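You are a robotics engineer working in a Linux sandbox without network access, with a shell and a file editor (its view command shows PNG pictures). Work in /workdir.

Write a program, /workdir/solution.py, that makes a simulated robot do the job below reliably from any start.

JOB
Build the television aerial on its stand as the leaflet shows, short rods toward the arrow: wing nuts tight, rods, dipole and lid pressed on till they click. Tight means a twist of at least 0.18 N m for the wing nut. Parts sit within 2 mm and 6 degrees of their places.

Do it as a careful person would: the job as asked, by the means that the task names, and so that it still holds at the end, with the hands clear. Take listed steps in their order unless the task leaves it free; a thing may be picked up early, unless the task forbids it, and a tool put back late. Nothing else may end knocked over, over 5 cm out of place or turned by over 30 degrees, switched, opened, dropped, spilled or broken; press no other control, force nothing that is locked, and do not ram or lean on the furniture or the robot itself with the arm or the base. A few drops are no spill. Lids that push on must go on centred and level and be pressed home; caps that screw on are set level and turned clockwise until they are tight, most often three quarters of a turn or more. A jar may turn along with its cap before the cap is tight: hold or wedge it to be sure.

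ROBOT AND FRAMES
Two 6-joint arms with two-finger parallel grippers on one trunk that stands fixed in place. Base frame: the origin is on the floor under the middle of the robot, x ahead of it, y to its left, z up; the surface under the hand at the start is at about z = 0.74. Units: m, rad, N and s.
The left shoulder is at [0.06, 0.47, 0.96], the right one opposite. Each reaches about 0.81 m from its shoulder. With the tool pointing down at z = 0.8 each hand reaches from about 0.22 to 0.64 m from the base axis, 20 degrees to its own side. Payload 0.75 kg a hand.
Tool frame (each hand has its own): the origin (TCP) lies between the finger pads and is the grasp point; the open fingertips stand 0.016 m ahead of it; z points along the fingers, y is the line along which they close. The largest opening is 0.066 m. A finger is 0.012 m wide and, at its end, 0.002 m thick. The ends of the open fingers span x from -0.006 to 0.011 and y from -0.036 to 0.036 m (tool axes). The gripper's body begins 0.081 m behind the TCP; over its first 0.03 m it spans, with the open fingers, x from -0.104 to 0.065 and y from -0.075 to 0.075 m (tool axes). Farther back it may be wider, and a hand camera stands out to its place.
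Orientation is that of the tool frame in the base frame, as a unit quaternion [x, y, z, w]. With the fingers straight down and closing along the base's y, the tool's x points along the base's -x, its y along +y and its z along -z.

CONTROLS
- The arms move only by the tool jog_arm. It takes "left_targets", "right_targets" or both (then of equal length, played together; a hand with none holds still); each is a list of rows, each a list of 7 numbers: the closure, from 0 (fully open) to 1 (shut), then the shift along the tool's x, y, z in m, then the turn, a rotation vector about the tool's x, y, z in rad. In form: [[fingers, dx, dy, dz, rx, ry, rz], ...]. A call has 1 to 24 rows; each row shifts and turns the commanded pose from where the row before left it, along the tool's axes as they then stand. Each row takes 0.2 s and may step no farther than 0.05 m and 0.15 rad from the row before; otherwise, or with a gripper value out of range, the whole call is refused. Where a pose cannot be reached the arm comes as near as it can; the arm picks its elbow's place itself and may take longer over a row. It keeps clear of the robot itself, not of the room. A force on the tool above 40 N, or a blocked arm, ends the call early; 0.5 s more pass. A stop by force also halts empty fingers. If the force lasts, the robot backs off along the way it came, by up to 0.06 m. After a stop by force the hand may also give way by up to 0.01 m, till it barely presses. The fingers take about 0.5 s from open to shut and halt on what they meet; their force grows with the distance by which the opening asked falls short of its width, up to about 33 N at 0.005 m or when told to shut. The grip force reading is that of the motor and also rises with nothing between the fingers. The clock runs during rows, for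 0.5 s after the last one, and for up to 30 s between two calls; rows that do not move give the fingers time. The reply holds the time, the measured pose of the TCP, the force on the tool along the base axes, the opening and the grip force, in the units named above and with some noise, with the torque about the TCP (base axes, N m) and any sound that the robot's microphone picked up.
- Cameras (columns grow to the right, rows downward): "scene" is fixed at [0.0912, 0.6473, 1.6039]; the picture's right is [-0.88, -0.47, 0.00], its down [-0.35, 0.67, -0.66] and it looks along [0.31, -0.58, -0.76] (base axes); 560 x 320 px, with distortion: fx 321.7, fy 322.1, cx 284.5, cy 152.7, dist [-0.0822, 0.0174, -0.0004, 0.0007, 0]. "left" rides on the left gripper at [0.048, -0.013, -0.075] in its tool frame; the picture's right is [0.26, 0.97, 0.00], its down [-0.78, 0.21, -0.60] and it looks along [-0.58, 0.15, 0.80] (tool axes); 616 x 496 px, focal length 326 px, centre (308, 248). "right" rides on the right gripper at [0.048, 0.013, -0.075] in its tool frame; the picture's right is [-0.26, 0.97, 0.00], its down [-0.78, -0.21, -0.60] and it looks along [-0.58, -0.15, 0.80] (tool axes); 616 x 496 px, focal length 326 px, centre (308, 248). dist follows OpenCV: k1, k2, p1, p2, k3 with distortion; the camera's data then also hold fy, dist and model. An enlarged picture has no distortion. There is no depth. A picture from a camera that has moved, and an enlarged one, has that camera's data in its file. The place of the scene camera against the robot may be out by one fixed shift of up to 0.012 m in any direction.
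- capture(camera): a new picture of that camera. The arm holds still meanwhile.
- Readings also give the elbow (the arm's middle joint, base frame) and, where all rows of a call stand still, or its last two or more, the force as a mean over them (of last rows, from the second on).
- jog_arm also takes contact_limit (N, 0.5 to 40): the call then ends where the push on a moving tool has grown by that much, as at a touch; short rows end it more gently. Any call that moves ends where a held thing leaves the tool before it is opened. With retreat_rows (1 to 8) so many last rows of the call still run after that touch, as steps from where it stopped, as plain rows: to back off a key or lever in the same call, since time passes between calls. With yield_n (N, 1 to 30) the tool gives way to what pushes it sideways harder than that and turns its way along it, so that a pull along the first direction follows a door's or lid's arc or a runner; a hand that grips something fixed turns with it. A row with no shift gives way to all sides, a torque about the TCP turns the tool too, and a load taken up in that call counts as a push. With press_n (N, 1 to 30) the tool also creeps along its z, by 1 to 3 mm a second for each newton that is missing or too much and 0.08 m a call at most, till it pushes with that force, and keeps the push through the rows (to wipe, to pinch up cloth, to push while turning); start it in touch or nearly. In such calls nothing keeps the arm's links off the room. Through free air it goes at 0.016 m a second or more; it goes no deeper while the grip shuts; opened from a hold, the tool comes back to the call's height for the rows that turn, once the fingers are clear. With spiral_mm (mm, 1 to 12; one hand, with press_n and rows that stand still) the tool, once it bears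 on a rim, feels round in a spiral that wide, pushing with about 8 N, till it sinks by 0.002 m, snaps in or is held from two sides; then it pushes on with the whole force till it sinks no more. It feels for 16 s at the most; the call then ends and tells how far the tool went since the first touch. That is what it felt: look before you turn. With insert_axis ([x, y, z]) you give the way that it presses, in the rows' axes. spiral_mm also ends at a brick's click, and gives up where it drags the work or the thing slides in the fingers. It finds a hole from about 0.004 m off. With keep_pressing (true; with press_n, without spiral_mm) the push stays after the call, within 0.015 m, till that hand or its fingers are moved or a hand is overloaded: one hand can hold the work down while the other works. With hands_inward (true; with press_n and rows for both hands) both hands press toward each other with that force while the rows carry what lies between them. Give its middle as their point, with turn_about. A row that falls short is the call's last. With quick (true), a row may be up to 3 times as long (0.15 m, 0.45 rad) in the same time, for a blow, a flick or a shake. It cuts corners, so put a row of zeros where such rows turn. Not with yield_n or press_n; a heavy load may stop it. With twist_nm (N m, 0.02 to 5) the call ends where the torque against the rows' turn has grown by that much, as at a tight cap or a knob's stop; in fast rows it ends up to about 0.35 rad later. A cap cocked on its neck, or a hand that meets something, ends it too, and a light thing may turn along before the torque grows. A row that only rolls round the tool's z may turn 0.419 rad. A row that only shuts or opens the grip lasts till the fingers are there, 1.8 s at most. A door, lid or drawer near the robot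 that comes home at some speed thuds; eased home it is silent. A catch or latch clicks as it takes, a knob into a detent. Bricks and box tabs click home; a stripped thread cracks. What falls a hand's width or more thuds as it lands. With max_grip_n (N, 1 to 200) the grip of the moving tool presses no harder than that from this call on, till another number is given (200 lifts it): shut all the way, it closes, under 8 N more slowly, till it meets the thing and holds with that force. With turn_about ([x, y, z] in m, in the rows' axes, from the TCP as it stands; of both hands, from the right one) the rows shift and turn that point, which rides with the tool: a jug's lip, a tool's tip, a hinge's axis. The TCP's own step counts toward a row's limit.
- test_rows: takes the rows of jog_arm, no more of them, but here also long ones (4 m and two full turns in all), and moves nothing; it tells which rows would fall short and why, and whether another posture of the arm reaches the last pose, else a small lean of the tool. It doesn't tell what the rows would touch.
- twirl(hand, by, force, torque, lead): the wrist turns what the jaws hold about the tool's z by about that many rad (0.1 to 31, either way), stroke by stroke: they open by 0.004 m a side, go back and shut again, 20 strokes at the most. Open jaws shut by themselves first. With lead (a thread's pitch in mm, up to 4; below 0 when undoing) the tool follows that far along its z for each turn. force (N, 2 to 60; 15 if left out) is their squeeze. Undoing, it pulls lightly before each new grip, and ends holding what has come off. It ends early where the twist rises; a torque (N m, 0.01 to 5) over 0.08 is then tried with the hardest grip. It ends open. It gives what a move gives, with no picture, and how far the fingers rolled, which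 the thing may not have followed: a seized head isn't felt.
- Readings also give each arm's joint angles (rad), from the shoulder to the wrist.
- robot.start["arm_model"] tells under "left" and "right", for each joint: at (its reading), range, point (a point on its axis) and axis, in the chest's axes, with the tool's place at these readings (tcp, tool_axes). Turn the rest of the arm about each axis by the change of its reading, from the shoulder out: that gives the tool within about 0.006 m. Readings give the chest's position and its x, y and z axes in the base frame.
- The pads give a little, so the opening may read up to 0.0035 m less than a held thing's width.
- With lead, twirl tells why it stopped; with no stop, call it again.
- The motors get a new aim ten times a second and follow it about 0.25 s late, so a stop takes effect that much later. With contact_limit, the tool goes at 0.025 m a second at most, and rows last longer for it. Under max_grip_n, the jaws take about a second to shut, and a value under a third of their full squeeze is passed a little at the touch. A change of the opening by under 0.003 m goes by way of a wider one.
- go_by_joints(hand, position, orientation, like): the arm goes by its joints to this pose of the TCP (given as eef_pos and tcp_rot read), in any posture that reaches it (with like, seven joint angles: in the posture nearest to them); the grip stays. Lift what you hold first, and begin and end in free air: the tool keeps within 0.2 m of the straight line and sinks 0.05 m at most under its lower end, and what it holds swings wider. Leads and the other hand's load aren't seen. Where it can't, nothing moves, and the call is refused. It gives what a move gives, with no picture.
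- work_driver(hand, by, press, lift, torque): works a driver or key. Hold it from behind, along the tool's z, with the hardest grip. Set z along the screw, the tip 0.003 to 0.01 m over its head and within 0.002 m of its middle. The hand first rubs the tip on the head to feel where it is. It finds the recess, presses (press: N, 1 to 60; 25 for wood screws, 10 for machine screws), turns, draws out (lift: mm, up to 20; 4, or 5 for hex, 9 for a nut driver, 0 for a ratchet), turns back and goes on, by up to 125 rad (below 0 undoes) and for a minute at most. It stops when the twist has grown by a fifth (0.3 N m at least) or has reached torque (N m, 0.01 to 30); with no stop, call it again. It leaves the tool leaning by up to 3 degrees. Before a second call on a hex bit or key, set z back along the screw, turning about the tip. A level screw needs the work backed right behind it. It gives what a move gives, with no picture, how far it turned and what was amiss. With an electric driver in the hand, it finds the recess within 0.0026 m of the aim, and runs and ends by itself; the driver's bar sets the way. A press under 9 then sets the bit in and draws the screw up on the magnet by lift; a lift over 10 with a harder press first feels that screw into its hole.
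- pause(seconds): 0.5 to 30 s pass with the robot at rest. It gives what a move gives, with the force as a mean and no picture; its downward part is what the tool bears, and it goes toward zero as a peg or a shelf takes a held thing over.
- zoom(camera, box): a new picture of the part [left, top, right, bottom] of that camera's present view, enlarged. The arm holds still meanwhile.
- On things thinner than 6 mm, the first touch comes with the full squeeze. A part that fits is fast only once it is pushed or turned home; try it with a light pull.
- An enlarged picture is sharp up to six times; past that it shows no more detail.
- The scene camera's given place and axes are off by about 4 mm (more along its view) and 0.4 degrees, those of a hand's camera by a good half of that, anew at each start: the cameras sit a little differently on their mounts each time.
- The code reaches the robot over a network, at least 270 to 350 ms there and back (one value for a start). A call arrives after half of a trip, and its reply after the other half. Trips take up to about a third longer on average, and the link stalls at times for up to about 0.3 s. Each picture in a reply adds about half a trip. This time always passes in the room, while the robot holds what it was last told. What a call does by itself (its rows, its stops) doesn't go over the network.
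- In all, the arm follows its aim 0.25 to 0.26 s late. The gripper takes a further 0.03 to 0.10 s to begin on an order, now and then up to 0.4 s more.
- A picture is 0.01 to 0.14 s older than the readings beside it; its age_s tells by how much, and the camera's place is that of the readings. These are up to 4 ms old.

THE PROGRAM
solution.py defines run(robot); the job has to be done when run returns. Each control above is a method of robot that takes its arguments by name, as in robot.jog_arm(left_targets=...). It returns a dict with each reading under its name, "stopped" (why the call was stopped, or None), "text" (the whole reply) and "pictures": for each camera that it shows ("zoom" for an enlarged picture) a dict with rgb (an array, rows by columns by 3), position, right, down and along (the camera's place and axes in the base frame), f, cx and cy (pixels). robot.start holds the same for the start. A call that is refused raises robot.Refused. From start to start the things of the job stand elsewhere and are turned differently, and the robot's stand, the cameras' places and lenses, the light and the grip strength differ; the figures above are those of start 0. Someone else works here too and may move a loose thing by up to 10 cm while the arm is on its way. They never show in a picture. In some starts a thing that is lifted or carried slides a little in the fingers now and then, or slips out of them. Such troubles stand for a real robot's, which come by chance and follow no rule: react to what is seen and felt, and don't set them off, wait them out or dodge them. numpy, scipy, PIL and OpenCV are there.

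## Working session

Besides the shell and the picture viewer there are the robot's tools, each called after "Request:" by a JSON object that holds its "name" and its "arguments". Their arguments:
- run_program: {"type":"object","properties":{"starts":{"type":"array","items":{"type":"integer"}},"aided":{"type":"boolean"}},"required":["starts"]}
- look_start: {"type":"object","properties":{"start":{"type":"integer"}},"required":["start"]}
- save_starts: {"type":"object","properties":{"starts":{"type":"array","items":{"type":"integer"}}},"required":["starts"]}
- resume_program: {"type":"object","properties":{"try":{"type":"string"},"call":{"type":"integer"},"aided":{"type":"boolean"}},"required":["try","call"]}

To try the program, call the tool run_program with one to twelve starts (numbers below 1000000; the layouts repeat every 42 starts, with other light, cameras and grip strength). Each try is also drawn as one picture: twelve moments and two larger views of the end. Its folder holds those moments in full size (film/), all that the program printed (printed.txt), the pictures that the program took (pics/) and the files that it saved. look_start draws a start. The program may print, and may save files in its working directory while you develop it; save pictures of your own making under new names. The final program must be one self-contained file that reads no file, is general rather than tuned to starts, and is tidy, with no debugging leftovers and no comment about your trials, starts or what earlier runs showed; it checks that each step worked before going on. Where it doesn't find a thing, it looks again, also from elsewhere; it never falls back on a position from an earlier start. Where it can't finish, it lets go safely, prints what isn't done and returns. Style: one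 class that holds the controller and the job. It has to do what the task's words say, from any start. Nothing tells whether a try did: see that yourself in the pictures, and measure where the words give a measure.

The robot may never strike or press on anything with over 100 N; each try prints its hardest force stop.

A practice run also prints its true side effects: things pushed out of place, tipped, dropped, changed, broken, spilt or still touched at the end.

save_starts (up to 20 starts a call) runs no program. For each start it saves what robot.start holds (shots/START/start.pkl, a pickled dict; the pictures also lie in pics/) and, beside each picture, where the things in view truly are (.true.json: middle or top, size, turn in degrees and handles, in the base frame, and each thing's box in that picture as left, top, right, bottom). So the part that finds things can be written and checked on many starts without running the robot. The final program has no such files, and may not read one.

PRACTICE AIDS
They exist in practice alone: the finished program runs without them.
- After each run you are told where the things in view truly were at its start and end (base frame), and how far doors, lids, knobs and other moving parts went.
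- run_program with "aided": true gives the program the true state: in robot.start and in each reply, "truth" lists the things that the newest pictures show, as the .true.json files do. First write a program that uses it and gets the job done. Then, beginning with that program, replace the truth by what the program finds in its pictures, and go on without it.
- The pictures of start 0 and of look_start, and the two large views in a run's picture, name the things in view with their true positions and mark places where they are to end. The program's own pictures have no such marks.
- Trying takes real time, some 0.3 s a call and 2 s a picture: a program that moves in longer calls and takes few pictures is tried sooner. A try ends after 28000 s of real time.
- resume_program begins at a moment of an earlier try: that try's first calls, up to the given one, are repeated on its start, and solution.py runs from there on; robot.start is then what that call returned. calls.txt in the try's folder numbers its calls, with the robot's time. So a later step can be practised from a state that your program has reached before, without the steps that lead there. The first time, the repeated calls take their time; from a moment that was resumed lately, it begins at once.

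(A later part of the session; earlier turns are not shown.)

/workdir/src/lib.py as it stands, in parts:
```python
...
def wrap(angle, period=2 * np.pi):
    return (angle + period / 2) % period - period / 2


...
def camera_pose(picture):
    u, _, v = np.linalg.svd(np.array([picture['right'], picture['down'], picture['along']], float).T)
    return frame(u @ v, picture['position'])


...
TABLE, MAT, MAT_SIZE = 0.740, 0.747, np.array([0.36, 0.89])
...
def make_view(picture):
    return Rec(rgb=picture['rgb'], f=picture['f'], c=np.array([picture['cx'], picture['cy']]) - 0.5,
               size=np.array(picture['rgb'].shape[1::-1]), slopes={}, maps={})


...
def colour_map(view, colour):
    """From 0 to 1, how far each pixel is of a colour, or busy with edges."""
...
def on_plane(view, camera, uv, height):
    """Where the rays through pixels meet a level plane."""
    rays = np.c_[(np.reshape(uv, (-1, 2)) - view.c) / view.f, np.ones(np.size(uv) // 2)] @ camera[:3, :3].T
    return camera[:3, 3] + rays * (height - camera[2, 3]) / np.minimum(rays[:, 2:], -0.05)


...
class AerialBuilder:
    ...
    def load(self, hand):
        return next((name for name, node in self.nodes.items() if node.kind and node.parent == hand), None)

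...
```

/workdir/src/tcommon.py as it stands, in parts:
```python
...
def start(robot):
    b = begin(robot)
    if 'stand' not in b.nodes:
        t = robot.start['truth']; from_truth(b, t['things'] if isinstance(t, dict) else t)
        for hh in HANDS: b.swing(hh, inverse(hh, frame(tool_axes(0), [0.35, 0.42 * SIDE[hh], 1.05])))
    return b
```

```bash
cd /workdir; cat src/e_spot.py src/h_seek.py src/z_dev.py src/t10.py dev/s1.py dev/p1.py
```

```text
# ---------------------------------------------------------------- telling the parts in a picture
def rest_poses(kind):
    """The ways in which a part can lie on a level surface (z = 0), upright first."""
    poses = [grounded(kind, np.eye(3))]
    for R in (rx(1.5), rx(-1.5), ry(1.5), ry(-1.5), ry(0.8), ry(-0.8), rx(3.1)) if kind != 'stand' else ():
        T = resting(kind, R)
        twins = [T[2, :3]] + [T[2, :3] * [-1, -1, 1]] * (kind not in ('boom', 'bracket'))
        if T[2] @ np.append(np.array(MIDDLES[kind]) * MM, 1) < 0.03 and all(U[2, :3] @ up < 0.98 for U in poses for up in twins):
            poses.append(T)
    return poses


def mark(colour, size, count=1, point=None):
    """How a part catches the eye: by a patch of that colour and size (mm), at its middle or at a point."""
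    return Rec(colour=colour, size=size * MM, count=count, point=point)


MARKS = {'stand': mark('white', 30, point=(122, 0, 8.5)), 'dipole': mark('white', 45), 'lid': mark('orange', 45), 'clamp': mark('yellow', 30),
         'boom': mark('long', 15), 'balun': mark('green', 30), **{colour: mark(colour, 17, 2) for colour in ('red', 'yellow', 'green')},
         'bracket': mark('black', 35), 'reflector': mark('black', 17, 3), 'nut': mark('busy', 18, 3)}
TELLING = {**SHAPES, 'boom': assemble(boom_shape(0.05))}
RESTS = {kind: rest_poses(kind) for kind in MARKS}
HUES = {'red': (-20, 11), 'orange': (11, 33), 'yellow': (31, 68), 'green': (80, 165), 'blue': (192, 232)}


def colour_map(view, colour):
    """From 0 to 1, how far each pixel is of a colour, or busy with edges."""
    if colour not in view.maps:
        hue, saturation, value = cv2.split(cv2.cvtColor(view.rgb.astype(np.float32) / 255, cv2.COLOR_RGB2HSV))
        if colour == 'busy':
            level = np.sqrt(sum((g * g).sum(2) for g in slopes(view, 0.8))) / 25
        elif colour == 'white':
            level = np.minimum((value - 0.45) / 0.35, (0.4 - saturation) / 0.15)
        elif colour == 'black':
            level = np.minimum((0.36 - value) / 0.12, (0.14 - saturation * value) / 0.06)
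        else:
            low, high = HUES[colour]
            level = np.minimum((saturation - 0.2) / 0.15, (value - 0.1) / 0.1) * ((hue - low) % 360 < high - low)
        view.maps[colour] = level.clip(0, 1).astype(np.float32)
    return view.maps[colour]


def silhouette(view, bodies, grow=2):
    """Which pixels some shapes cover."""
    mask = np.zeros(view.rgb.shape[:2], np.uint8)
    for shape, C in bodies:
        for solid in shape.solids:
            corners = move(C, solid.corners)
            if corners[:, 2].max() > 0.01:
                corners[:, 2] = np.maximum(corners[:, 2], 0.01)
                cv2.fillConvexPoly(mask, cv2.convexHull(np.rint(project(view, corners)).astype(np.int32)), 1)
    return cv2.dilate(mask, np.ones((2 * grow + 1,) * 2, np.uint8)) > 0


def on_plane(view, camera, uv, height):
    """Where the rays through pixels meet a level plane."""
    rays = np.c_[(np.reshape(uv, (-1, 2)) - view.c) / view.f, np.ones(np.size(uv) // 2)] @ camera[:3, :3].T
    return camera[:3, 3] + rays * (height - camera[2, 3]) / np.minimum(rays[:, 2:], -0.05)


def within_reach(points):
    return (points[:, 0] > 0.2) & (np.min([np.linalg.norm(points[:, :2] - SHOULDER[hand][:2], axis=1) for hand in HANDS], 0) < 0.8)


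def patches(view, camera, kind, free):
    """The clearest patches like a part's mark in the free area of a picture: strength, place in the picture and on the table."""
    mark = MARKS[kind]
    if mark.colour == 'long':
        lines = cv2.createLineSegmentDetector().detect(cv2.cvtColor(view.rgb, cv2.COLOR_RGB2GRAY))[0]
        lines = np.zeros((0, 2, 2)) if lines is None else lines.reshape(-1, 2, 2).clip(0, view.size - 1)
        found = [(norm(b - a) / 300, (a + b) / 2) for a, b in lines if free[tuple(((a + b) / 2).astype(int)[::-1])]]
    else:
        sigma, level = 0.3 * mark.size * view.f / (camera[2, 3] - MAT), colour_map(view, mark.colour)
        around = cv2.blur(level * np.maximum(free, np.float32(0.3)), (int(8 * sigma) | 1,) * 2)
        found = peaks(cv2.GaussianBlur(level * free, (0, 0), sigma) - around, 40)
    spots = [Rec(value=value, view=view, uv=uv, place=on_plane(view, camera, uv, MAT + 0.015)[0]) for value, uv in found if value > 0.15]
    return [spot for spot in spots if within_reach(spot.place[None])[0]]


def bearings(view, camera, uv, radius, free):
    """The three directions on the table in which most edges run around a pixel."""
    (x0, y0), (x1, y1) = np.maximum(uv - radius, 0).astype(int), (uv + radius + 1).astype(int)
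    gx, gy = [g[y0:y1, x0:x1].sum(2) * free[y0:y1, x0:x1] for g in slopes(view, 1.5)]
    sizes = np.hypot(gx, gy)
    votes = np.bincount((np.arctan2(gx, -gy) / DEG % 180).astype(int).ravel() % 180, (sizes / (sizes + 30)).ravel() ** 2, 180)
    votes = np.convolve(np.tile(votes, 3), [1, 2, 3, 4, 3, 2, 1], 'same')[170:370].astype(np.float32)
    angles = [(k - 9.5) * DEG for _, (k, _) in peaks(cv2.dilate(votes[None], np.ones((1, 1))), 12) if 10 <= k < 190][:3]
    ways = [np.diff(on_plane(view, camera, [uv, uv + [np.cos(a), np.sin(a)]], MAT), axis=0)[0] for a in angles]
    return [math.atan2(y, x) for x, y, _ in ways]


def guesses(spot, camera, kind, rests, free):
    """The poses worth trying for a part at a spot."""
    mark, view = MARKS[kind], spot.view
    yaws = bearings(view, camera, spot.uv, (0.012 if kind == 'boom' else 0.055) * view.f / (camera[2, 3] - MAT), free)
    yaws = np.arange(6) * np.pi / 12 if kind == 'nut' else yaws[:1 if kind == 'boom' else 3]
    poses = []
    for rest in rests:
        point = move(rest, np.array(mark.point or MIDDLES[kind]) * MM)
        place = on_plane(view, camera, spot.uv, MAT + point[2])[0]
        quarters = (0, 2) if kind == 'boom' else (0, 1) if tilt(rest) < 0.1 and kind not in ('stand', 'bracket') else range(4)
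        poses += [frame(rz(yaw + k * np.pi / 2), place) @ shift(x) @ shift(*-point) @ rest
                  for yaw in yaws for k in quarters for x in (np.arange(-0.28, 0.29, 0.025) if kind == 'boom' else (0,))]
    return poses


def likeness(view, kind, C, free):
    """From 0 to 1, how well the colours of a picture agree with a part at C."""
    colour, shape = MARKS[kind].colour, SHAPES[kind]
    body = [(Rec(solids=shape.solids[:1]) if kind in ROD_LENGTHS else shape, C)]
    inside, around = silhouette(view, body, 0) & free, silhouette(view, body, 8) & ~silhouette(view, body, 3) & free
    if inside.sum() < 10 or around.sum() < 10:
        return 0.5
    if colour in ('white', 'long', 'busy'):
        painted = sum(colour_map(view, hue)[inside].mean() for hue in ('blue', 'yellow', 'red', 'green', 'orange'))
        return float(np.clip(2 - 2.2 * painted, 0, 1))
    level = colour_map(view, colour)
    return float(np.clip((3 if kind == 'balun' else 2) * (level[inside].mean() - level[around].mean()), 0, 1))


def matches(view, camera, kind, poses, blockers):
    """The poses (base frame) of the best fits of a part near any of the given ones."""
    eye, shape, ranked = inv(camera), TELLING[kind], []
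    point, shrink = np.array(MARKS[kind].point or MIDDLES[kind]) * MM, 2 if kind in ('nut', 'boom') else 3
    cells = int(np.ceil((0.008 + 0.35 * MARKS[kind].size) * view.f / (camera[2, 3] - MAT) / shrink))
    for T in poses:
        for value, cell in peaks(slide(view, shape, eye @ T, cells, shrink), 1):
            middle = move(T, point)
            moved = on_plane(view, camera, project(view, move(eye, middle)) + (cell - cells) * shrink, middle[2])[0] - middle
            ranked.append((value, shift(*moved) @ T))
    fits = []
    for value, T in sorted(ranked, key=lambda item: -item[0])[:4]:
        A = adjoint(frame(T[:3, :3]))
        fits.append(fit(view, shape, eye @ T, eye @ T, A @ np.diag(spread(8, 8, 5, 4, 4, 4) ** 2) @ A.T, 7, blockers))
    return [camera @ f.C for f in sorted(filter(None, fits), key=lambda f: 0.004 * f.odd - f.score)[:2] if f.score > 0.2]

    # ---- finding the parts
    def keep(self, view, number):
        """Gives a view a frame of its own, so that it stays of use when the hand has moved on."""
        self.add(f'view {number}', view.camera, np.eye(4), np.full(6, 1e-6))
        view.camera = f'view {number}'
        self.attach(view.camera, None)
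        return view

    def enter(self, name, kind, T):
        """Enters a part that lies about at T."""
        self.add(name, None, T, np.ones(6), kind=kind)
        A, at = adjoint(frame(T[:3, :3])), self.nodes[name].at
        self.P[at, at] = A @ np.diag(spread(15, 15, 4, 4, 4, 5) ** 2) @ A.T

    def evidence(self, views, kind, T, seen_in):
        """How far all the views bear out that a part lies at T, as it was seen in one of them."""
        total, (first, K) = 0.0, self.chain(seen_in.camera)
        whole = len(CLOUDS[kind])
        for view in views:
            camera, J = self.chain(view.camera)
            C = inv(camera) @ T
            uv = np.rint(project(view, move(C, CLOUDS[kind]))).astype(int)
            uv = uv[((uv >= 0) & (uv < view.size)).all(1)]
            shown = view.free[uv[:, 1], uv[:, 0]].sum() / whole
            if shown > 0.3:
                J = adjoint(inv(first) @ T) @ K - adjoint(C) @ J
                A = adjoint(inv(first) @ T) @ adjoint(shift(*-(inv(first) @ T)[:3, 3]) @ inv(first) @ T)
                cover = J @ self.P @ J.T + np.diag(spread(2, 2, 3, 3, 3, 2) ** 2)
                found = search(view, TELLING[kind], C, cover, view.blockers, 2)
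                total += shown * ((found.score * likeness(view, kind, found.C, view.free) - 0.004 * found.odd if found else 0) - 0.22)
        return total

    def candidates(self, views, kind):
        """The places at which the views show such a part, each with its evidence."""
        spots, found, tried = [], [], []
        for view in views:
            view.blockers = self.blockers(view, None)
            view.free = ~silhouette(view, view.blockers, 4)
            spots += patches(view, self.pose(view.camera), kind, view.free)
        for spot in sorted(spots, key=lambda spot: -spot.value):
            view, camera = spot.view, self.pose(spot.view.camera)
            near = [other for other in tried if norm(other.place - spot.place) < 0.02]
            if len(near) > 1 or any(other.view is view for other in near) or len(tried) > 14 + 4 * MARKS[kind].count:
                continue
            if any(f.evidence > 0.35 and distance(SHAPES[kind], move(inv(f.T), spot.place[None])) < 0.015 for f in found):
                continue
            tried.append(spot)
            for rests in (RESTS[kind][:1], RESTS[kind][1:]):
                poses = matches(view, camera, kind, guesses(spot, camera, kind, rests, view.free), view.blockers)
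                poses = [T for T in poses if likeness(view, kind, inv(camera) @ T, view.free) > 0.5]
                here = [Rec(T=T, evidence=self.evidence(views, kind, T, view) - 0.05 * (tilt(T) > 0.5)) for T in poses]
                found += here
                if kind != 'nut' and max((f.evidence for f in here), default=0) > 0.5:
                    break
        return sorted(found, key=lambda f: -f.evidence)

    def missing(self, kind):
        names = [kind] if MARKS[kind].count == 1 else [f'{kind} {k + 1}' for k in range(MARKS[kind].count)]
        return [name for name in names if name not in self.nodes or not self.nodes[name].kind]

    def recognise(self, views):
        """Enters those of the missing parts that the views show."""
        for kind in MARKS:
            names = self.missing(kind)
            options = self.candidates(views, kind) if names else []
            log('candidates', kind, [(round(o.evidence, 2), (o.T[:2, 3] * 1e3).astype(int).tolist(), round(tilt(o.T) / DEG)) for o in options[:8]]) if names else 0  # dev
            for option in options:
                points = self.obstacles(self.layout())
                if names and option.evidence > 0.1 and distance(SHAPES[kind], move(inv(option.T), points)) > -0.0005:
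                    name = names.pop(0)
                    self.enter(name, kind, option.T)
                    for view in views:
                        self.locate(view, name, 0.28)

# ================= development only
import pickle, os, json, time, sys, traceback
np.set_printoptions(precision=2, suppress=True, linewidth=200)
KINDS = {'aerial stand': 'stand', 'aerial boom': 'boom', 'boom clamp': 'clamp', 'reflector bracket': 'bracket', 'balun board': 'balun', 'wing nut': 'nut',
         'folded dipole': 'dipole', 'dipole lid': 'lid', 'reflector rod': 'reflector', 'long director rod': 'red', 'medium director rod': 'yellow', 'short director rod': 'green'}
def log(*a):
    with open('log.txt', 'a') as f: print(f'[{Spy.count}]', *a, file=f)
def mm(x): return (np.array(x) / [MM, MM, MM, DEG, DEG, DEG]).round(1)
def brief(T): return f'{(T[:3,3]*1e3).round(1)} yaw {heading(T)/DEG:.1f} up {(T[:3,2]/DEG).round(1)[:2]}'
class Spy:
    count = 0
    def __init__(s, robot): s.r = robot; s.start = robot.start; s.Refused = robot.Refused
    def __getattr__(s, name):
        f = getattr(s.r, name)
        def g(**k):
            r = f(**k); Spy.count += 1
            extra = [l for l in r['text'].split('\n') if not l.startswith(('time_s', 'left_', 'right_', 'chest', 'truth', 'left joints', 'right joints', 'stops so far'))] if name not in ('capture', 'zoom') else []
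            if r.get('stopped') or extra: log('   reply', name, r.get('stopped'), [e for e in extra if e])
            with open('trace.txt', 'a') as t: print(Spy.count, name, {a: (len(v) if 'targets' in a else v) for a, v in k.items() if a not in ('like', 'position', 'orientation')}, r.get('time_s'), *[r.get(h + x) for h in HANDS if h in str(k) for x in ('_eef_pos', '_joint angles', '_force', '_ft_torque', '_gripper_width')], file=t)
            if 'truth' in r: Spy.truth = r['truth']
            return r
        return g
def overlay(view, items):
    im = ((view.rgb[..., ::-1] / 255.) ** 0.7 * 255).astype(np.uint8).copy() if not hasattr(view, 'im') else view.im
    for shape, C, bl, col in items:
        s = samples(view, shape, C, bl, 500)
        if len(s.p):
            for x, y in np.rint(image_edges(view, C, s)[0]).astype(int): im[y, x] = col
    view.im = im
    return im
def trace_fit(self, view, name, found, good):
    if not hasattr(view, 'n'):
        view.n = Spy.count; os.makedirs('fit', exist_ok=True)
    shape = SHAPES[self.nodes[name].kind]
    C = found.C if found else inv(self.pose(view.camera)) @ self.pose(name)
    cv2.imwrite(f'fit/{view.n:04d}.jpg', overlay(view, [(shape, C, self.blockers(view, name), (0, 255, 255) if good else (0, 0, 255))]), [1, 93])
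    log('  fit', name, 'none' if not found else f'{"ok" if good else "BAD"} score {found.score:.2f} odd {found.odd:.1f} share {found.share:.2f} away {mm(found.away)}')
AerialBuilder.trace_fit = trace_fit
def checkpoint(self, tag):
    os.makedirs('state', exist_ok=True)
    d = {k: v for k, v in vars(self).items() if k != 'robot'}; d['_start'] = self.robot.start; d['_count'] = Spy.count
    pickle.dump(d, open(f'state/{Spy.count:04d}_{tag}.pkl', 'wb')); log('CHECKPOINT', tag, 't', self.reply['time_s'], 'cpu', round(time.process_time()))
AerialBuilder.checkpoint = checkpoint
def revive(robot, path):
    d = pickle.load(open(path, 'rb')); b = AerialBuilder.__new__(AerialBuilder)
    spy = Spy(robot); spy.start = d.pop('_start'); Spy.count = d.pop('_count'); vars(b).update(d); b.robot = spy
    return b
def begin(robot):
    if robot.start.get('time_s', 1) > 0 or 'left_eef_pos' not in robot.start:
        return revive(robot, open('/workdir/src/resume.txt').read().strip())
    return AerialBuilder(Spy(robot))
def true_pose(t):
    kind = KINDS[t['name']]; c = SHAPES[kind].corners; mid = (c.min(0) + c.max(0)) / 2
    if kind == 'balun': mid[2] = 0.01
    return kind, frame(rz(t['yaw'] * DEG), t['centre']) @ shift(*-mid)
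def from_truth(self, things):
    n = {}
    for t in things:
        kind, T = true_pose(t); n[kind] = n.get(kind, 0) + 1
        self.add(f'{kind} {n[kind]}' if kind in ('nut', *ROD_LENGTHS) else kind, None, T, spread(1, 1, 0.5, 0.2, 0.2, 0.6), kind=kind)
def show_truth(self, hand, *kinds, above=0.):
    r = self.robot.capture(camera='scene')
    for t in (r['truth']['things'] if isinstance(r['truth'], dict) else r['truth']):
        if KINDS.get(t['name']) in kinds and t['centre'][2] > above: log('   TRUTH', {k: v for k, v in t.items() if k not in ('box', 'size')})

def state(b, hand, tag=''):
    r = b.reply
    log(tag, 'F', r[hand + '_force'], 'M', r[hand + '_ft_torque'], 'w', r[hand + '_gripper_width'], r[hand + '_gripper_force'], 'lag', ((b.q[hand] - b.aim[hand]) * 1e3).round(0), 'tool', (b.pose(hand)[:3, 3] * 1e3).round(1))
def run(robot):
    b = begin(robot); shots = []
    for h in HANDS: b.park(h)
    for h in HANDS:
        for k, (x, y) in enumerate([(0.4, 0.05), (0.57, 0.1), (0.38, 0.28), (0.58, 0.32), (0.4, 0.52), (0.6, 0.52)]):
            o = b.lookout(h, np.array([x, y * SIDE[h], MAT]), 0.34)
            b.travel(h, o.q, OPENING)
            v = b.picture(h); t = Spy.truth
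            shots.append(dict(rgb=v.rgb, f=v.f, c=v.c, hand=h, q=b.q[h].copy(), width=b.width(h), truth=t['things'] if isinstance(t, dict) else t))
        if h == 'left': b.park(h)
    pickle.dump(dict(shots=shots, start=robot.start), open('survey.pkl', 'wb'))
import sys
exec(open('/workdir/src/lib.py').read())
LOG=[]
def log(*a): LOG.append(' '.join(map(str,a)))
AerialBuilder.trace_fit=lambda *a: None
def load(n):
    d=pickle.load(open(f'/workdir/runs/026_start{n}/survey.pkl','rb')); b=AerialBuilder(Rec(start=d['start'])); T=[]
    for t in [t for s in d['shots'] for t in s['truth']]:
        if t['name'] in KINDS and not any(t['name']==y['name'] and norm(np.subtract(t['centre'],y['centre']))<0.01 for y in T): T.append(t)
    return b,d['shots'],T
def show(b,s):
    b.note_joints(s['hand'],s['q']); b.reply={**b.reply,s['hand']+'_gripper_width':s['width']}
    return b.view_of(s['hand'],dict(rgb=s['rgb'],f=s['f'],cx=s['c'][0]+.5,cy=s['c'][1]+.5))
def centre(kind,T):
    c=SHAPES[kind].corners; return move(T,(c.min(0)+c.max(0))/2)
if __name__=='__main__':
    for n in map(int,sys.argv[1:]):
        b,shots,T=load(n); t0=time.process_time(); LOG.clear()
        views=[b.keep(show(b,s),i) for i,s in enumerate(shots)]; b.recognise(views); L=b.layout(); bad=[]; errs=[]
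        for t in T:
            k=KINDS[t['name']]
            d,P=min([(norm(centre(k,P)-t['centre']),P) for kk,P in L.values() if kk==k] or [(9,np.eye(4))],key=lambda x:x[0])
            yaw=abs(wrap(heading(P)-t['yaw']*DEG,np.pi if k not in('boom','stand','bracket') else 2*np.pi))/DEG
            if d>0.012 or (yaw>8 and t['tilt']<30) or abs(tilt(P)/DEG-t['tilt'])>10: bad.append(f"{k} {t['centre'][:2]} t{t['tilt']}: d{d*1e3:.0f} y{yaw:.0f} t{tilt(P)/DEG:.0f}")
            else: errs.append(d*1e3)
        print(n,f'{time.process_time()-t0:.0f}s found',len(L),f'err {np.mean(errs):.1f} max {np.max(errs):.1f}',bad,[m for k in MARKS for m in b.missing(k)],flush=True)
        open(f'/workdir/tmp/s1_{n}.log','w').write('\n'.join(LOG))
        ims=[]
        for v in views: ims.append(overlay(v,[(SHAPES[k],inv(b.pose(v.camera))@P,v.fingers,(0,0,255)) for k,P in L.values()]))
        cv2.imwrite(f'/workdir/tmp/s1_{n}.jpg',np.vstack([np.hstack(ims[i:i+4]) for i in (0,4,8)]))
import sys
exec(open('/workdir/dev/layouts.py').read().split("if __name__")[0])
def fake(n):
    b=AerialBuilder.__new__(AerialBuilder); b.nodes={}; b.P=np.zeros((0,0)); from_truth(b,things(n)); b.mounted=[]
    S=b.pose('stand'); b.mat=shift(S[0,3]-0.03,S[1,3]-0.01,MAT); return b
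for n in map(int,sys.argv[1:]):
    b=fake(n); t0=time.process_time(); out=[]
    for step in LEAFLET:
        t1=time.process_time(); b.transfers=0
        if not [k for k,v in b.nodes.items() if v.kind==step.kind and k not in b.mounted]:
            k=step.kind if step.kind in SINGLE else f'{step.kind} x{len(b.mounted)}'
        else:
            for tries in range(4):
                k,w=b.best_way(step)
                if not w:
                    out.append(f'{step.kind} NONE'); k=[k for k,v in b.nodes.items() if v.kind==step.kind and k not in b.mounted][0]; break
                if w.stage is None:
                    moved=False
                    for o in list(b.nodes):
                        if o not in b.mounted and o not in ('stand',k):
                            c=b.clearing(o,k)
                            if c: b.nodes[o].T=c.stage.lands; out.append(f'PRE {o} {c.hand[0]}{c.skew if any(c.skew) else ""} {c.cost:.0f}'); moved=True
                    out.append(f'{step.kind[:4]} {w.hand[0]} {w.cost:.1f}'); break
                b.nodes[k].T=w.stage.lands; b.transfers+=1; out.append(f'({w.hand[0]}{w.skew if any(w.skew) else ""} {w.cost:.0f})')
        if time.process_time()-t1>8: out[-1]+=f'[{time.process_time()-t1:.0f}s]'
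        b.add(k,None,b.pose(step.on)@step.seats[0],spread(1,1,1,1,1,1),kind=step.kind); b.mounted.append(k)
    print(n,f'{time.process_time()-t0:.0f}s',' '.join(out),flush=True)
```

```bash
cd /workdir; cat src/tcommon.py src/t6.py src/t7.py; ls runs; ls shots/2 shots/2/pics
```

```text
def grip_pose(p, yaw, pitch=0., roll=0.):
    R = tool_axes(yaw, pitch, roll); return frame(R, np.array(p) * MM - R @ PAD)
def lifted(T, z): return shift(z=z) @ T
def backed(T, d): return T @ shift(z=-d)
def goto(b, h, T, height=0.97):
    for U in (b.pose(h), T):
        for k in np.linspace(1, 0, 11):
            q = b.joints_for(h, shift(z=max(height - U[2, 3], 0) * k) @ U)
            if q is not None: break
        if norm(q - b.q[h]) > 0.03: b.swing(h, q)
    b.swing(h, b.joints_for(h, T))
def settle(b, h, goal, tol=0.6, n=3):
    for k in range(n):
        e = (goal()[:3, 3] - b.pose(h)[:3, 3]) / MM
        log('   settle', e.round(1), mm(offset(b.pose(h), goal()))[3:])
        if norm(e[:2]) < tol: return
        b.glide(h, shift(z=-max(e[2], 0) * MM) @ goal())
def pick(b, h, name, G, width, gap=0.016, grip=200):
    b.loosen(name, spread(2, 2, 0.5, 0.3, 0.3, 2))
    if b.closure[h] > 0: b.set_fingers(h, OPENING)
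    goto(b, h, backed(b.pose(name) @ G, 0.07)); b.locate(b.picture(h), name)
    b.glide(h, backed(b.pose(name) @ G, 0.025)); b.locate(b.picture(h), name)
    b.glide(h, backed(b.pose(name) @ G, 0.012), closure=1 - (width + gap) / OPENING)
    b.glide(h, b.pose(name) @ G); log('grasp error', mm(offset(b.pose(name) @ G, b.pose(h))))
    b.set_fingers(h, 0, max_grip_n=grip); state(b, h, 'gripped')
    b.attach(name, h); b.loosen(name, spread(1.5, 1.5, 1.5, 2, 2, 2))
    b.glide(h, lifted(b.pose(h), 0.04)); state(b, h, 'lifted'); b.locate(b.picture(h), name)
    log('in hand', mm(offset(G, inv(b.nodes[name].T))), mm(b.doubt(name, h)))
def push(b, h, force):
    T = b.pose(h); J = jacobian(h, b.q[h])
    dq = J[:3].T @ (T[:3, :3].T @ force) / STIFFNESS
    b.call('jog_arm', **b.rows(h, [b.aim[h] + dq / 2, b.aim[h] + dq, b.aim[h] + dq]))
def hover(b, h, name, base, rel, first, others=()):
    goal = lambda z=0.: lifted(b.pose(base) @ rel, z) @ inv(b.nodes[name].T)
    b.loosen('stand', spread(1, 1, 0.3, 0.1, 0.1, 0.3))
    goto(b, h, goal(first + 0.04))
    b.loosen(name, spread(.5, .5, .5, 1, 1, 1))
    for z in (first + 0.015, first + 0.004):
        v = b.picture(h)
        for n in (name, base, *others): b.locate(v, n)
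        b.glide(h, goal(z))
    v = b.picture(h)
    for n in (name, base, *others): b.locate(v, n)
    settle(b, h, lambda: goal(first + 0.003))
    log('doubt', mm(b.doubt(name, base)))
    return goal
def where(b, name, base, rel): return mm(offset(b.pose(base) @ rel, b.pose(name)))
def place(b, h, name, base, rel, first, others=(), width=0.015, forces=(5,), release=True):
    goal = hover(b, h, name, base, rel, first, others)
    for z in np.arange(first - 0.002, -0.0045, -0.004):
        b.glide(h, goal(z)); state(b, h, f'z {z*1e3:.0f} at {where(b, name, base, rel)}')
        if b.reply[h + '_force'][2] > 12: break
    for f in forces:
        push(b, h, -f * UP); state(b, h, f'push {f} at {where(b, name, base, rel)}')
    if release: let_go(b, h, name, base, rel, others, width)
def let_go(b, h, name, base, rel, others, width):
    b.call('jog_arm', **b.rows(h, [b.q[h] - SAG]))
    b.attach(name, base); b.loosen(name, spread(1, 1, 2, 2, 2, 2))
    b.set_fingers(h, width + 0.01)
    b.glide(h, lifted(b.pose(h), 0.03)); b.set_fingers(h, OPENING)
    v = b.picture(h)
    for n in (base, *others, name): b.locate(v, n)
    log('placed', name, where(b, name, base, rel), mm(b.doubt(name, base)))
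def start(robot):
    b = begin(robot)
    if 'stand' not in b.nodes:
        t = robot.start['truth']; from_truth(b, t['things'] if isinstance(t, dict) else t)
        for hh in HANDS: b.swing(hh, inverse(hh, frame(tool_axes(0), [0.35, 0.42 * SIDE[hh], 1.05])))
    return b
exec(open('/workdir/src/tcommon.py').read())
def wiggle(b, h, radius=0.0015, n=8, sink=0.0):
    J = np.diag([1, 1, 1, 0.01, 0.01, 0.01]) @ adjoint(shift(*PAD)) @ jacobian(h, b.q[h]); R = b.pose(h)[:3, :3]
    path = []
    for k in range(n + 1):
        a = 2 * np.pi * k / (n - 1); d = np.array([np.cos(a), np.sin(a), 0]) * radius * (k < n) - UP * sink * min(1, (k + 1) / 3)
        path.append(b.q[h] + np.insert(np.linalg.lstsq(np.delete(J, 1, 1), np.r_[R.T @ d, 0, 0, 0], rcond=None)[0], 1, 0))
    b.follow(h, path)
def stroke(b, h, A, angle, sink, closure=None, **o):
    T = b.pose(h); n = int(np.ceil(abs(angle) / 0.14))
    path = [b.joints_for(h, A @ frame(rz(-angle * k / n), (0, 0, -sink * k / n)) @ inv(A) @ T) for k in range(1, n + 1)]
    turns = np.array(path)[:, 1] - b.q[h][1]
    if np.abs(turns).max() < 0.03:
        out = []
        for q, amount in zip(path, turns):
            J = np.diag([1, 1, 1, 0.01, 0.01, 0.01]) @ adjoint(shift(*PAD)) @ jacobian(h, q)
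            out.append(q + amount * np.insert(np.linalg.lstsq(np.delete(J, 1, 1), J[:, 1], rcond=None)[0], 1, -1))
        path = out
    q0, a0 = b.q[h].copy(), b.aim[h].copy(); aims = b.aims_along(h, path)
    ok = b.follow(h, path, closure, **o)
    log('turns', np.abs(turns).max().round(3), len(aims), 'dq wanted', ((path[-1] - q0) * 1e3).round(0), 'daim', ((aims[-1] - a0) * 1e3).round(0), ((b.aim[h] - a0) * 1e3).round(0), 'dq', ((b.q[h] - q0) * 1e3).round(0))
    return ok
def run(robot):
    b = start(robot); h = 'left'
    if not hasattr(b, 'stage'):
        pick(b, h, 'boom', grip_pose([13, 0, 8], 0.), 0.015)
        place(b, h, 'boom', 'stand', shift(-0.0101, 0, 0.0858), 0.0262); b.tie('boom', 'stand', shift(-0.0101, 0, 0.0858), spread(.4, .4, .2, .5, .2, .6))
        pick(b, h, 'clamp', grip_pose([0, 0, 8], 0.), 0.022)
        place(b, h, 'clamp', 'boom', shift(0, 0, 0.006), 0.0112, ('stand',), 0.022); b.stage = 1; b.checkpoint('clamp')
        pick(b, h, 'nut 2', grip_pose([0, 0, 11], np.pi / 2), 0.032); b.checkpoint('nut held')
        best = min(np.arange(0, 6.28, 0.05), key=lambda a: abs(((q := b.joints_for(h, b.pose('boom') @ frame(rz(a), (-0.025, 0, 0.024)) @ inv(b.nodes['nut 2'].T))) is None) * 100 or q[5] - 1.6))
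        b.rel = frame(rz(best), (-0.025, 0, 0.018))
        goal = hover(b, h, 'nut 2', 'boom', b.rel, 0.0072, ('clamp', 'stand')); b.checkpoint('hover')
        b.glide(h, goal(0.005)); state(b, h, f'down {where(b, "nut 2", "boom", b.rel)}'); show_truth(b, h, 'nut')
        wiggle(b, h, sink=0.002); state(b, h, f'wiggled {where(b, "nut 2", "boom", b.rel)}'); show_truth(b, h, 'nut')
        b.loosen('nut 2', spread(1, 1, 1, 3, 3, 3)); v = b.picture(h)
        for n in ('clamp', 'boom', 'nut 2'): b.locate(v, n)
        log('at', where(b, 'nut 2', 'boom', b.rel)); b.checkpoint('nut set')
    A = b.pose('boom') @ shift(-0.025, 0, 0.018)
    for k in range(3):
        log('q', b.q[h])
        ok = stroke(b, h, A, np.pi, 0.001, twist_nm=0.25); state(b, h, f'stroke {k} {ok}')
        T = b.pose(h)
        b.set_fingers(h, 0.05); stroke(b, h, A, -np.pi, 0.0); state(b, h, 'back')
        b.set_fingers(h, 0); state(b, h, 'gripped')
    b.picture(h)
exec(open('/workdir/src/tcommon.py').read())
def wiggle(b, h, radius=0.0015, n=8, sink=0.0):
    J = np.diag([1, 1, 1, 0.01, 0.01, 0.01]) @ adjoint(shift(*PAD)) @ jacobian(h, b.q[h]); R = b.pose(h)[:3, :3]
    path = []
    for k in range(n + 1):
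        a = 2 * np.pi * k / (n - 1); d = np.array([np.cos(a), np.sin(a), 0]) * radius * (k < n) - UP * sink * min(1, (k + 1) / 3)
        path.append(b.q[h] + np.insert(np.linalg.lstsq(np.delete(J, 1, 1), np.r_[R.T @ d, 0, 0, 0], rcond=None)[0], 1, 0))
    b.follow(h, path)

def frozen(b, h, path, limit=0.03):
    turns = np.array(path)[:, 1] - b.q[h][1]
    if np.abs(turns).max() > limit: return path
    out = []
    for q, amount in zip(path, turns):
        J = np.diag([1, 1, 1, 0.01, 0.01, 0.01]) @ adjoint(shift(*PAD)) @ jacobian(h, q)
        out.append(q + amount * np.insert(np.linalg.lstsq(np.delete(J, 1, 1), J[:, 1], rcond=None)[0], 1, -1))
    return out
def stroke(b, h, A, G, a0, a1, z0, z1, closure=None, **o):
    n = int(np.ceil(abs(a1 - a0) / 0.145)); at = lambda s: A @ frame(rz(a0 + s * (a1 - a0)), (0, 0, z0 + s * (z1 - z0))) @ G
    path = [b.joints_for(h, at(k / n)) for k in range(1, n + 1)]
    path = frozen(b, h, path); path[0] = b.q[h] + np.clip(path[0] - b.q[h], -0.1, 0.1)
    ok = b.follow(h, path, closure, **o); log('   off', mm(offset(at(1), b.pose(h))))
    return ok
def run(robot):
    b = start(robot); h = 'left'; nut = 'nut 2'
    T = lambda: show_truth(b, h, 'nut', above=0.8)
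    if not hasattr(b, 'rel'):
        G = grip_pose([0, 0, 5], np.pi)
        pick(b, h, nut, grip_pose([0, 0, 5], 0. if b.joints_for(h, b.pose(nut) @ grip_pose([0, 0, 5], 0.)) is not None else np.pi), 0.0145); b.checkpoint('nut held')
        best = min(np.arange(0, 6.28, 0.05), key=lambda a: abs(((q := b.joints_for(h, b.pose('boom') @ frame(rz(a), (-0.025, 0, 0.024)) @ inv(b.nodes[nut].T))) is None) * 100 or q[5] - 1.6))
        b.rel = frame(rz(best), (-0.025, 0, 0.018))
        goal = hover(b, h, nut, 'boom', b.rel, 0.0072, ('clamp', 'stand')); b.checkpoint('hover')
        b.glide(h, goal(0.005)); state(b, h, f'down {where(b, nut, "boom", b.rel)}'); T()
        wiggle(b, h, sink=0.002); state(b, h, f'wiggled {where(b, nut, "boom", b.rel)}'); T()
        b.loosen(nut, spread(1, 1, 1, 3, 3, 3)); v = b.picture(h)
        for n in ('clamp', 'boom', nut): b.locate(v, n)
        log('at', where(b, nut, 'boom', b.rel)); b.checkpoint('nut set')
    A = b.pose('boom') @ b.rel; G = inv(b.nodes[nut].T); z = 0.005
    for k in range(14):
        ok = stroke(b, h, A, G, 0, -np.pi, z, max(z - 0.0005, 0), twist_nm=0.25); state(b, h, f'stroke {k} {ok}'); T()
        if not ok: break
        z = max(z - 0.0005, 0)
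        if k == 0: G = grip_pose([0, 0, 6], round(heading(G @ inv(frame(DOWN))) / np.pi) * np.pi)
        b.set_fingers(h, 0.042); stroke(b, h, A, G, -np.pi, 0, z, z); b.set_fingers(h, 0); state(b, h, 'gripped')
        if b.width(h) < 0.005: break
    b.picture(h); b.checkpoint('end')
002_start1
003_start1
004_start1
005_start1
006_start1
007_start1
008_start1
009_start1
009_start2
010_start1
010_start2
010_start3
010_start4
011_start2
012_start2
013_start1
013_start2
013_start3
013_start4
014_start2
014_start5
015_start2
015_start5
016_start2
017_start2
018_start2
019_start2
020_start2
021_start2
022_start2
023_start2
023_start5
024_start2
025_start2
026_start0
026_start1
026_start10
026_start12
026_start13
026_start14
026_start16
026_start19
026_start2
026_start6
026_start7
026_start9
shots/2:
pics
start.pkl

shots/2/pics:
000_left.json
000_left.png
000_left.true.json
000_right.json
000_right.png
000_right.true.json
000_scene.json
000_scene.png
000_scene.true.json
```

View /workdir/start0/pics/000_scene.png

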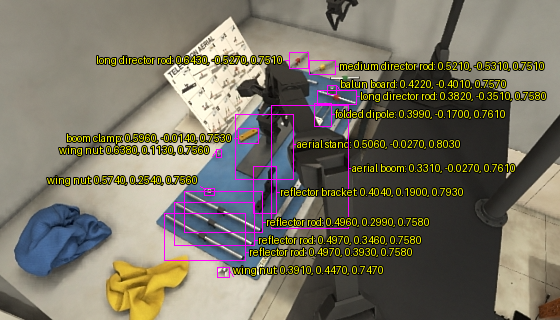

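```bash
cd /workdir; export OMP_NUM_THREADS=1 OPENBLAS_NUM_THREADS=1; ls tmp/s1_*; cat dev/s3.py; python - <<'E'
import pickle,numpy as np,cv2
d=pickle.load(open('runs/026_start10/survey.pkl','rb'))
ims=[s['rgb'][...,::-1] for s in d['shots']]
im=np.vstack([np.hstack(ims[i:i+4]) for i in (0,4,8)])
cv2.imwrite('tmp/a.png',cv2.resize(im,None,fx=0.8,fy=0.8,interpolation=cv2.INTER_AREA))
E
```

```text
tmp/s1_0.jpg
tmp/s1_0.log
tmp/s1_10.jpg
tmp/s1_10.log
tmp/s1_13.jpg
tmp/s1_13.log
tmp/s1_16.jpg
tmp/s1_16.log
exec(open('/workdir/dev/s1.py').read().split("if __name__")[0])
ims=[]
for n in (13,0,16,10,1,19):
    b,shots,T=load(n); v=show(b,shots[3]); cam=b.pose(v.camera); free=~silhouette(v,v.fingers,4)
    im=v.rgb[...,::-1].copy(); sp=patches(v,cam,'reflector',free)
    for s in sp: cv2.putText(im,f'{s.value:.2f}',tuple(s.uv.tolist()),0,.45,(0,0,255),1)
    for t in T:
        if 'reflector r' in t['name']:
            u=project(v,move(inv(cam),np.array(t['centre']))).astype(int); cv2.circle(im,tuple(u.tolist()),3,(0,255,0),1)
    ims.append(np.hstack([im[:400,100:560],cv2.cvtColor((colour_map(v,'black')*free*255).astype(np.uint8),8)[:400,100:560]])[::1,::1])
cv2.imwrite('/workdir/tmp/a.png',cv2.resize(np.vstack([np.hstack(ims[i:i+2]) for i in (0,2,4)]),None,fx=.8,fy=.8,interpolation=cv2.INTER_AREA))
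```

View /workdir/tmp/a.png

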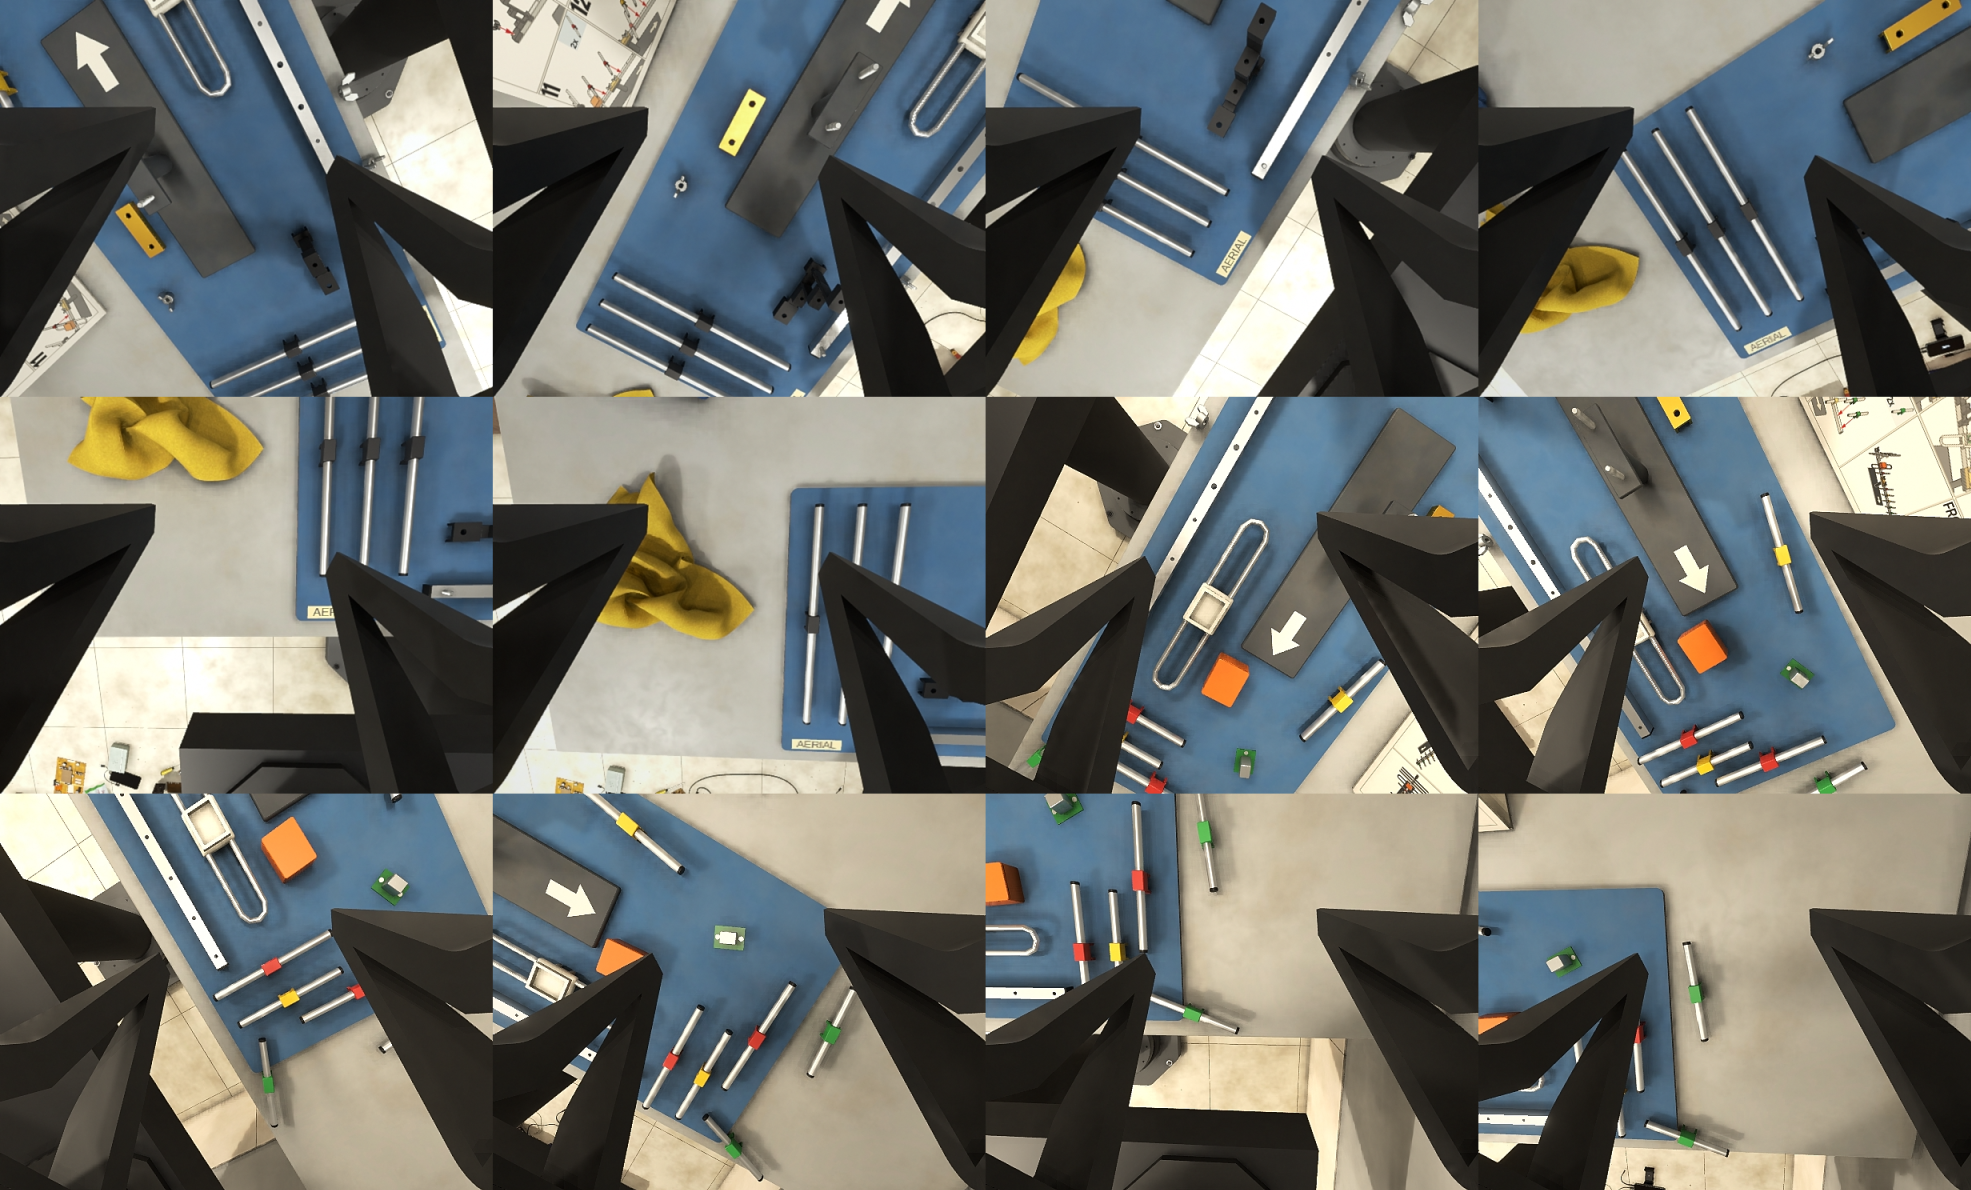

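```bash
cd /workdir; export OMP_NUM_THREADS=1 OPENBLAS_NUM_THREADS=1; cat > dev/s4.py <<'E'
exec(open('/workdir/src/lib.py').read())
ims=[]
for n in range(20):
    s=pickle.load(open(f'shots/{n}/start.pkl','rb')); p=s['pictures']['scene']; v=make_view(p); cam=camera_pose(p)
    m=(colour_map(v,'blue')>0.5).astype(np.uint8); m=cv2.morphologyEx(m,cv2.MORPH_OPEN,np.ones((2,2)))
    y,x=np.nonzero(m); K=np.array([[p['f'],0,v.c[0]],[0,p.get('fy',p['f']),v.c[1]],[0,0,1]])
    uv=cv2.undistortPoints(np.c_[x,y].astype(np.float32)[:,None],K,np.array(p['dist']))[:,0]*p['f']+v.c
    P=on_plane(v,cam,uv,MAT); P=P[(np.abs(P[:,1])<0.56)&(P[:,0]>0.2)&(P[:,0]<0.8)]
    (cx,cy),(w,h),a=cv2.minAreaRect(P[:,:2].astype(np.float32))
    print(n,np.round([cx,cy,min(w,h),max(w,h)],3),round(wrap(a,90),1), np.median(v.rgb[y,x],0))
    ims.append(v.rgb[30:320,20:400,::-1])
cv2.imwrite('tmp/a.png',np.vstack([np.hstack(ims[i:i+5]) for i in range(0,20,5)]))
E
rm tmp/a.png; python dev/s4.py
```

```text
0 [0.53 0.04 0.5  1.05] -1.5 [ 73.  99. 125.]
1 [0.54 0.07 0.49 1.  ] -1.2 [ 64.  90. 126.]
2 [0.42 0.11 0.35 0.89] -0.4 [ 62.  87. 117.]
3 [0.52 0.06 0.56 1.01] -0.4 [ 73.  98. 134.]
4 [0.47 0.06 0.35 0.89] 0.5 [119. 152. 189.]
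5 [0.52 0.06 0.56 0.99] -0.1 [ 74. 101. 132.]
6 [0.48 0.08 0.36 0.91] -0.6 [ 63.  95. 129.]
7 [0.46 0.05 0.36 0.9 ] -0.3 [ 90. 124. 156.]
8 [0.48 0.04 0.36 0.88] 0.0 [ 75. 107. 148.]
9 [0.52 0.06 0.55 1.  ] -0.2 [ 83. 117. 160.]
10 [0.54 0.06 0.51 1.01] 0.0 [ 69.  96. 126.]
11 [0.42 0.12 0.36 0.88] 0.1 [ 73. 104. 151.]
12 [0.41 0.06 0.35 0.9 ] -0.4 [ 79. 108. 136.]
13 [0.43 0.11 0.36 0.9 ] 0.1 [ 62.  84. 107.]
14 [0.47 0.07 0.48 1.08] -9.8 [ 61.  81. 101.]
15 [0.44 0.06 0.51 1.13] -11.5 [ 68.  89. 117.]
16 [0.55 0.01 0.49 1.1 ] -0.5 [ 62.  86. 117.]
17 [0.43 0.11 0.36 0.9 ] -0.1 [ 62.  87. 118.]
18 [0.53 0.06 0.49 1.03] -2.8 [ 61.5  83.  113. ]
19 [0.47 0.07 0.35 0.89] -0.4 [ 86. 115. 148.]
```

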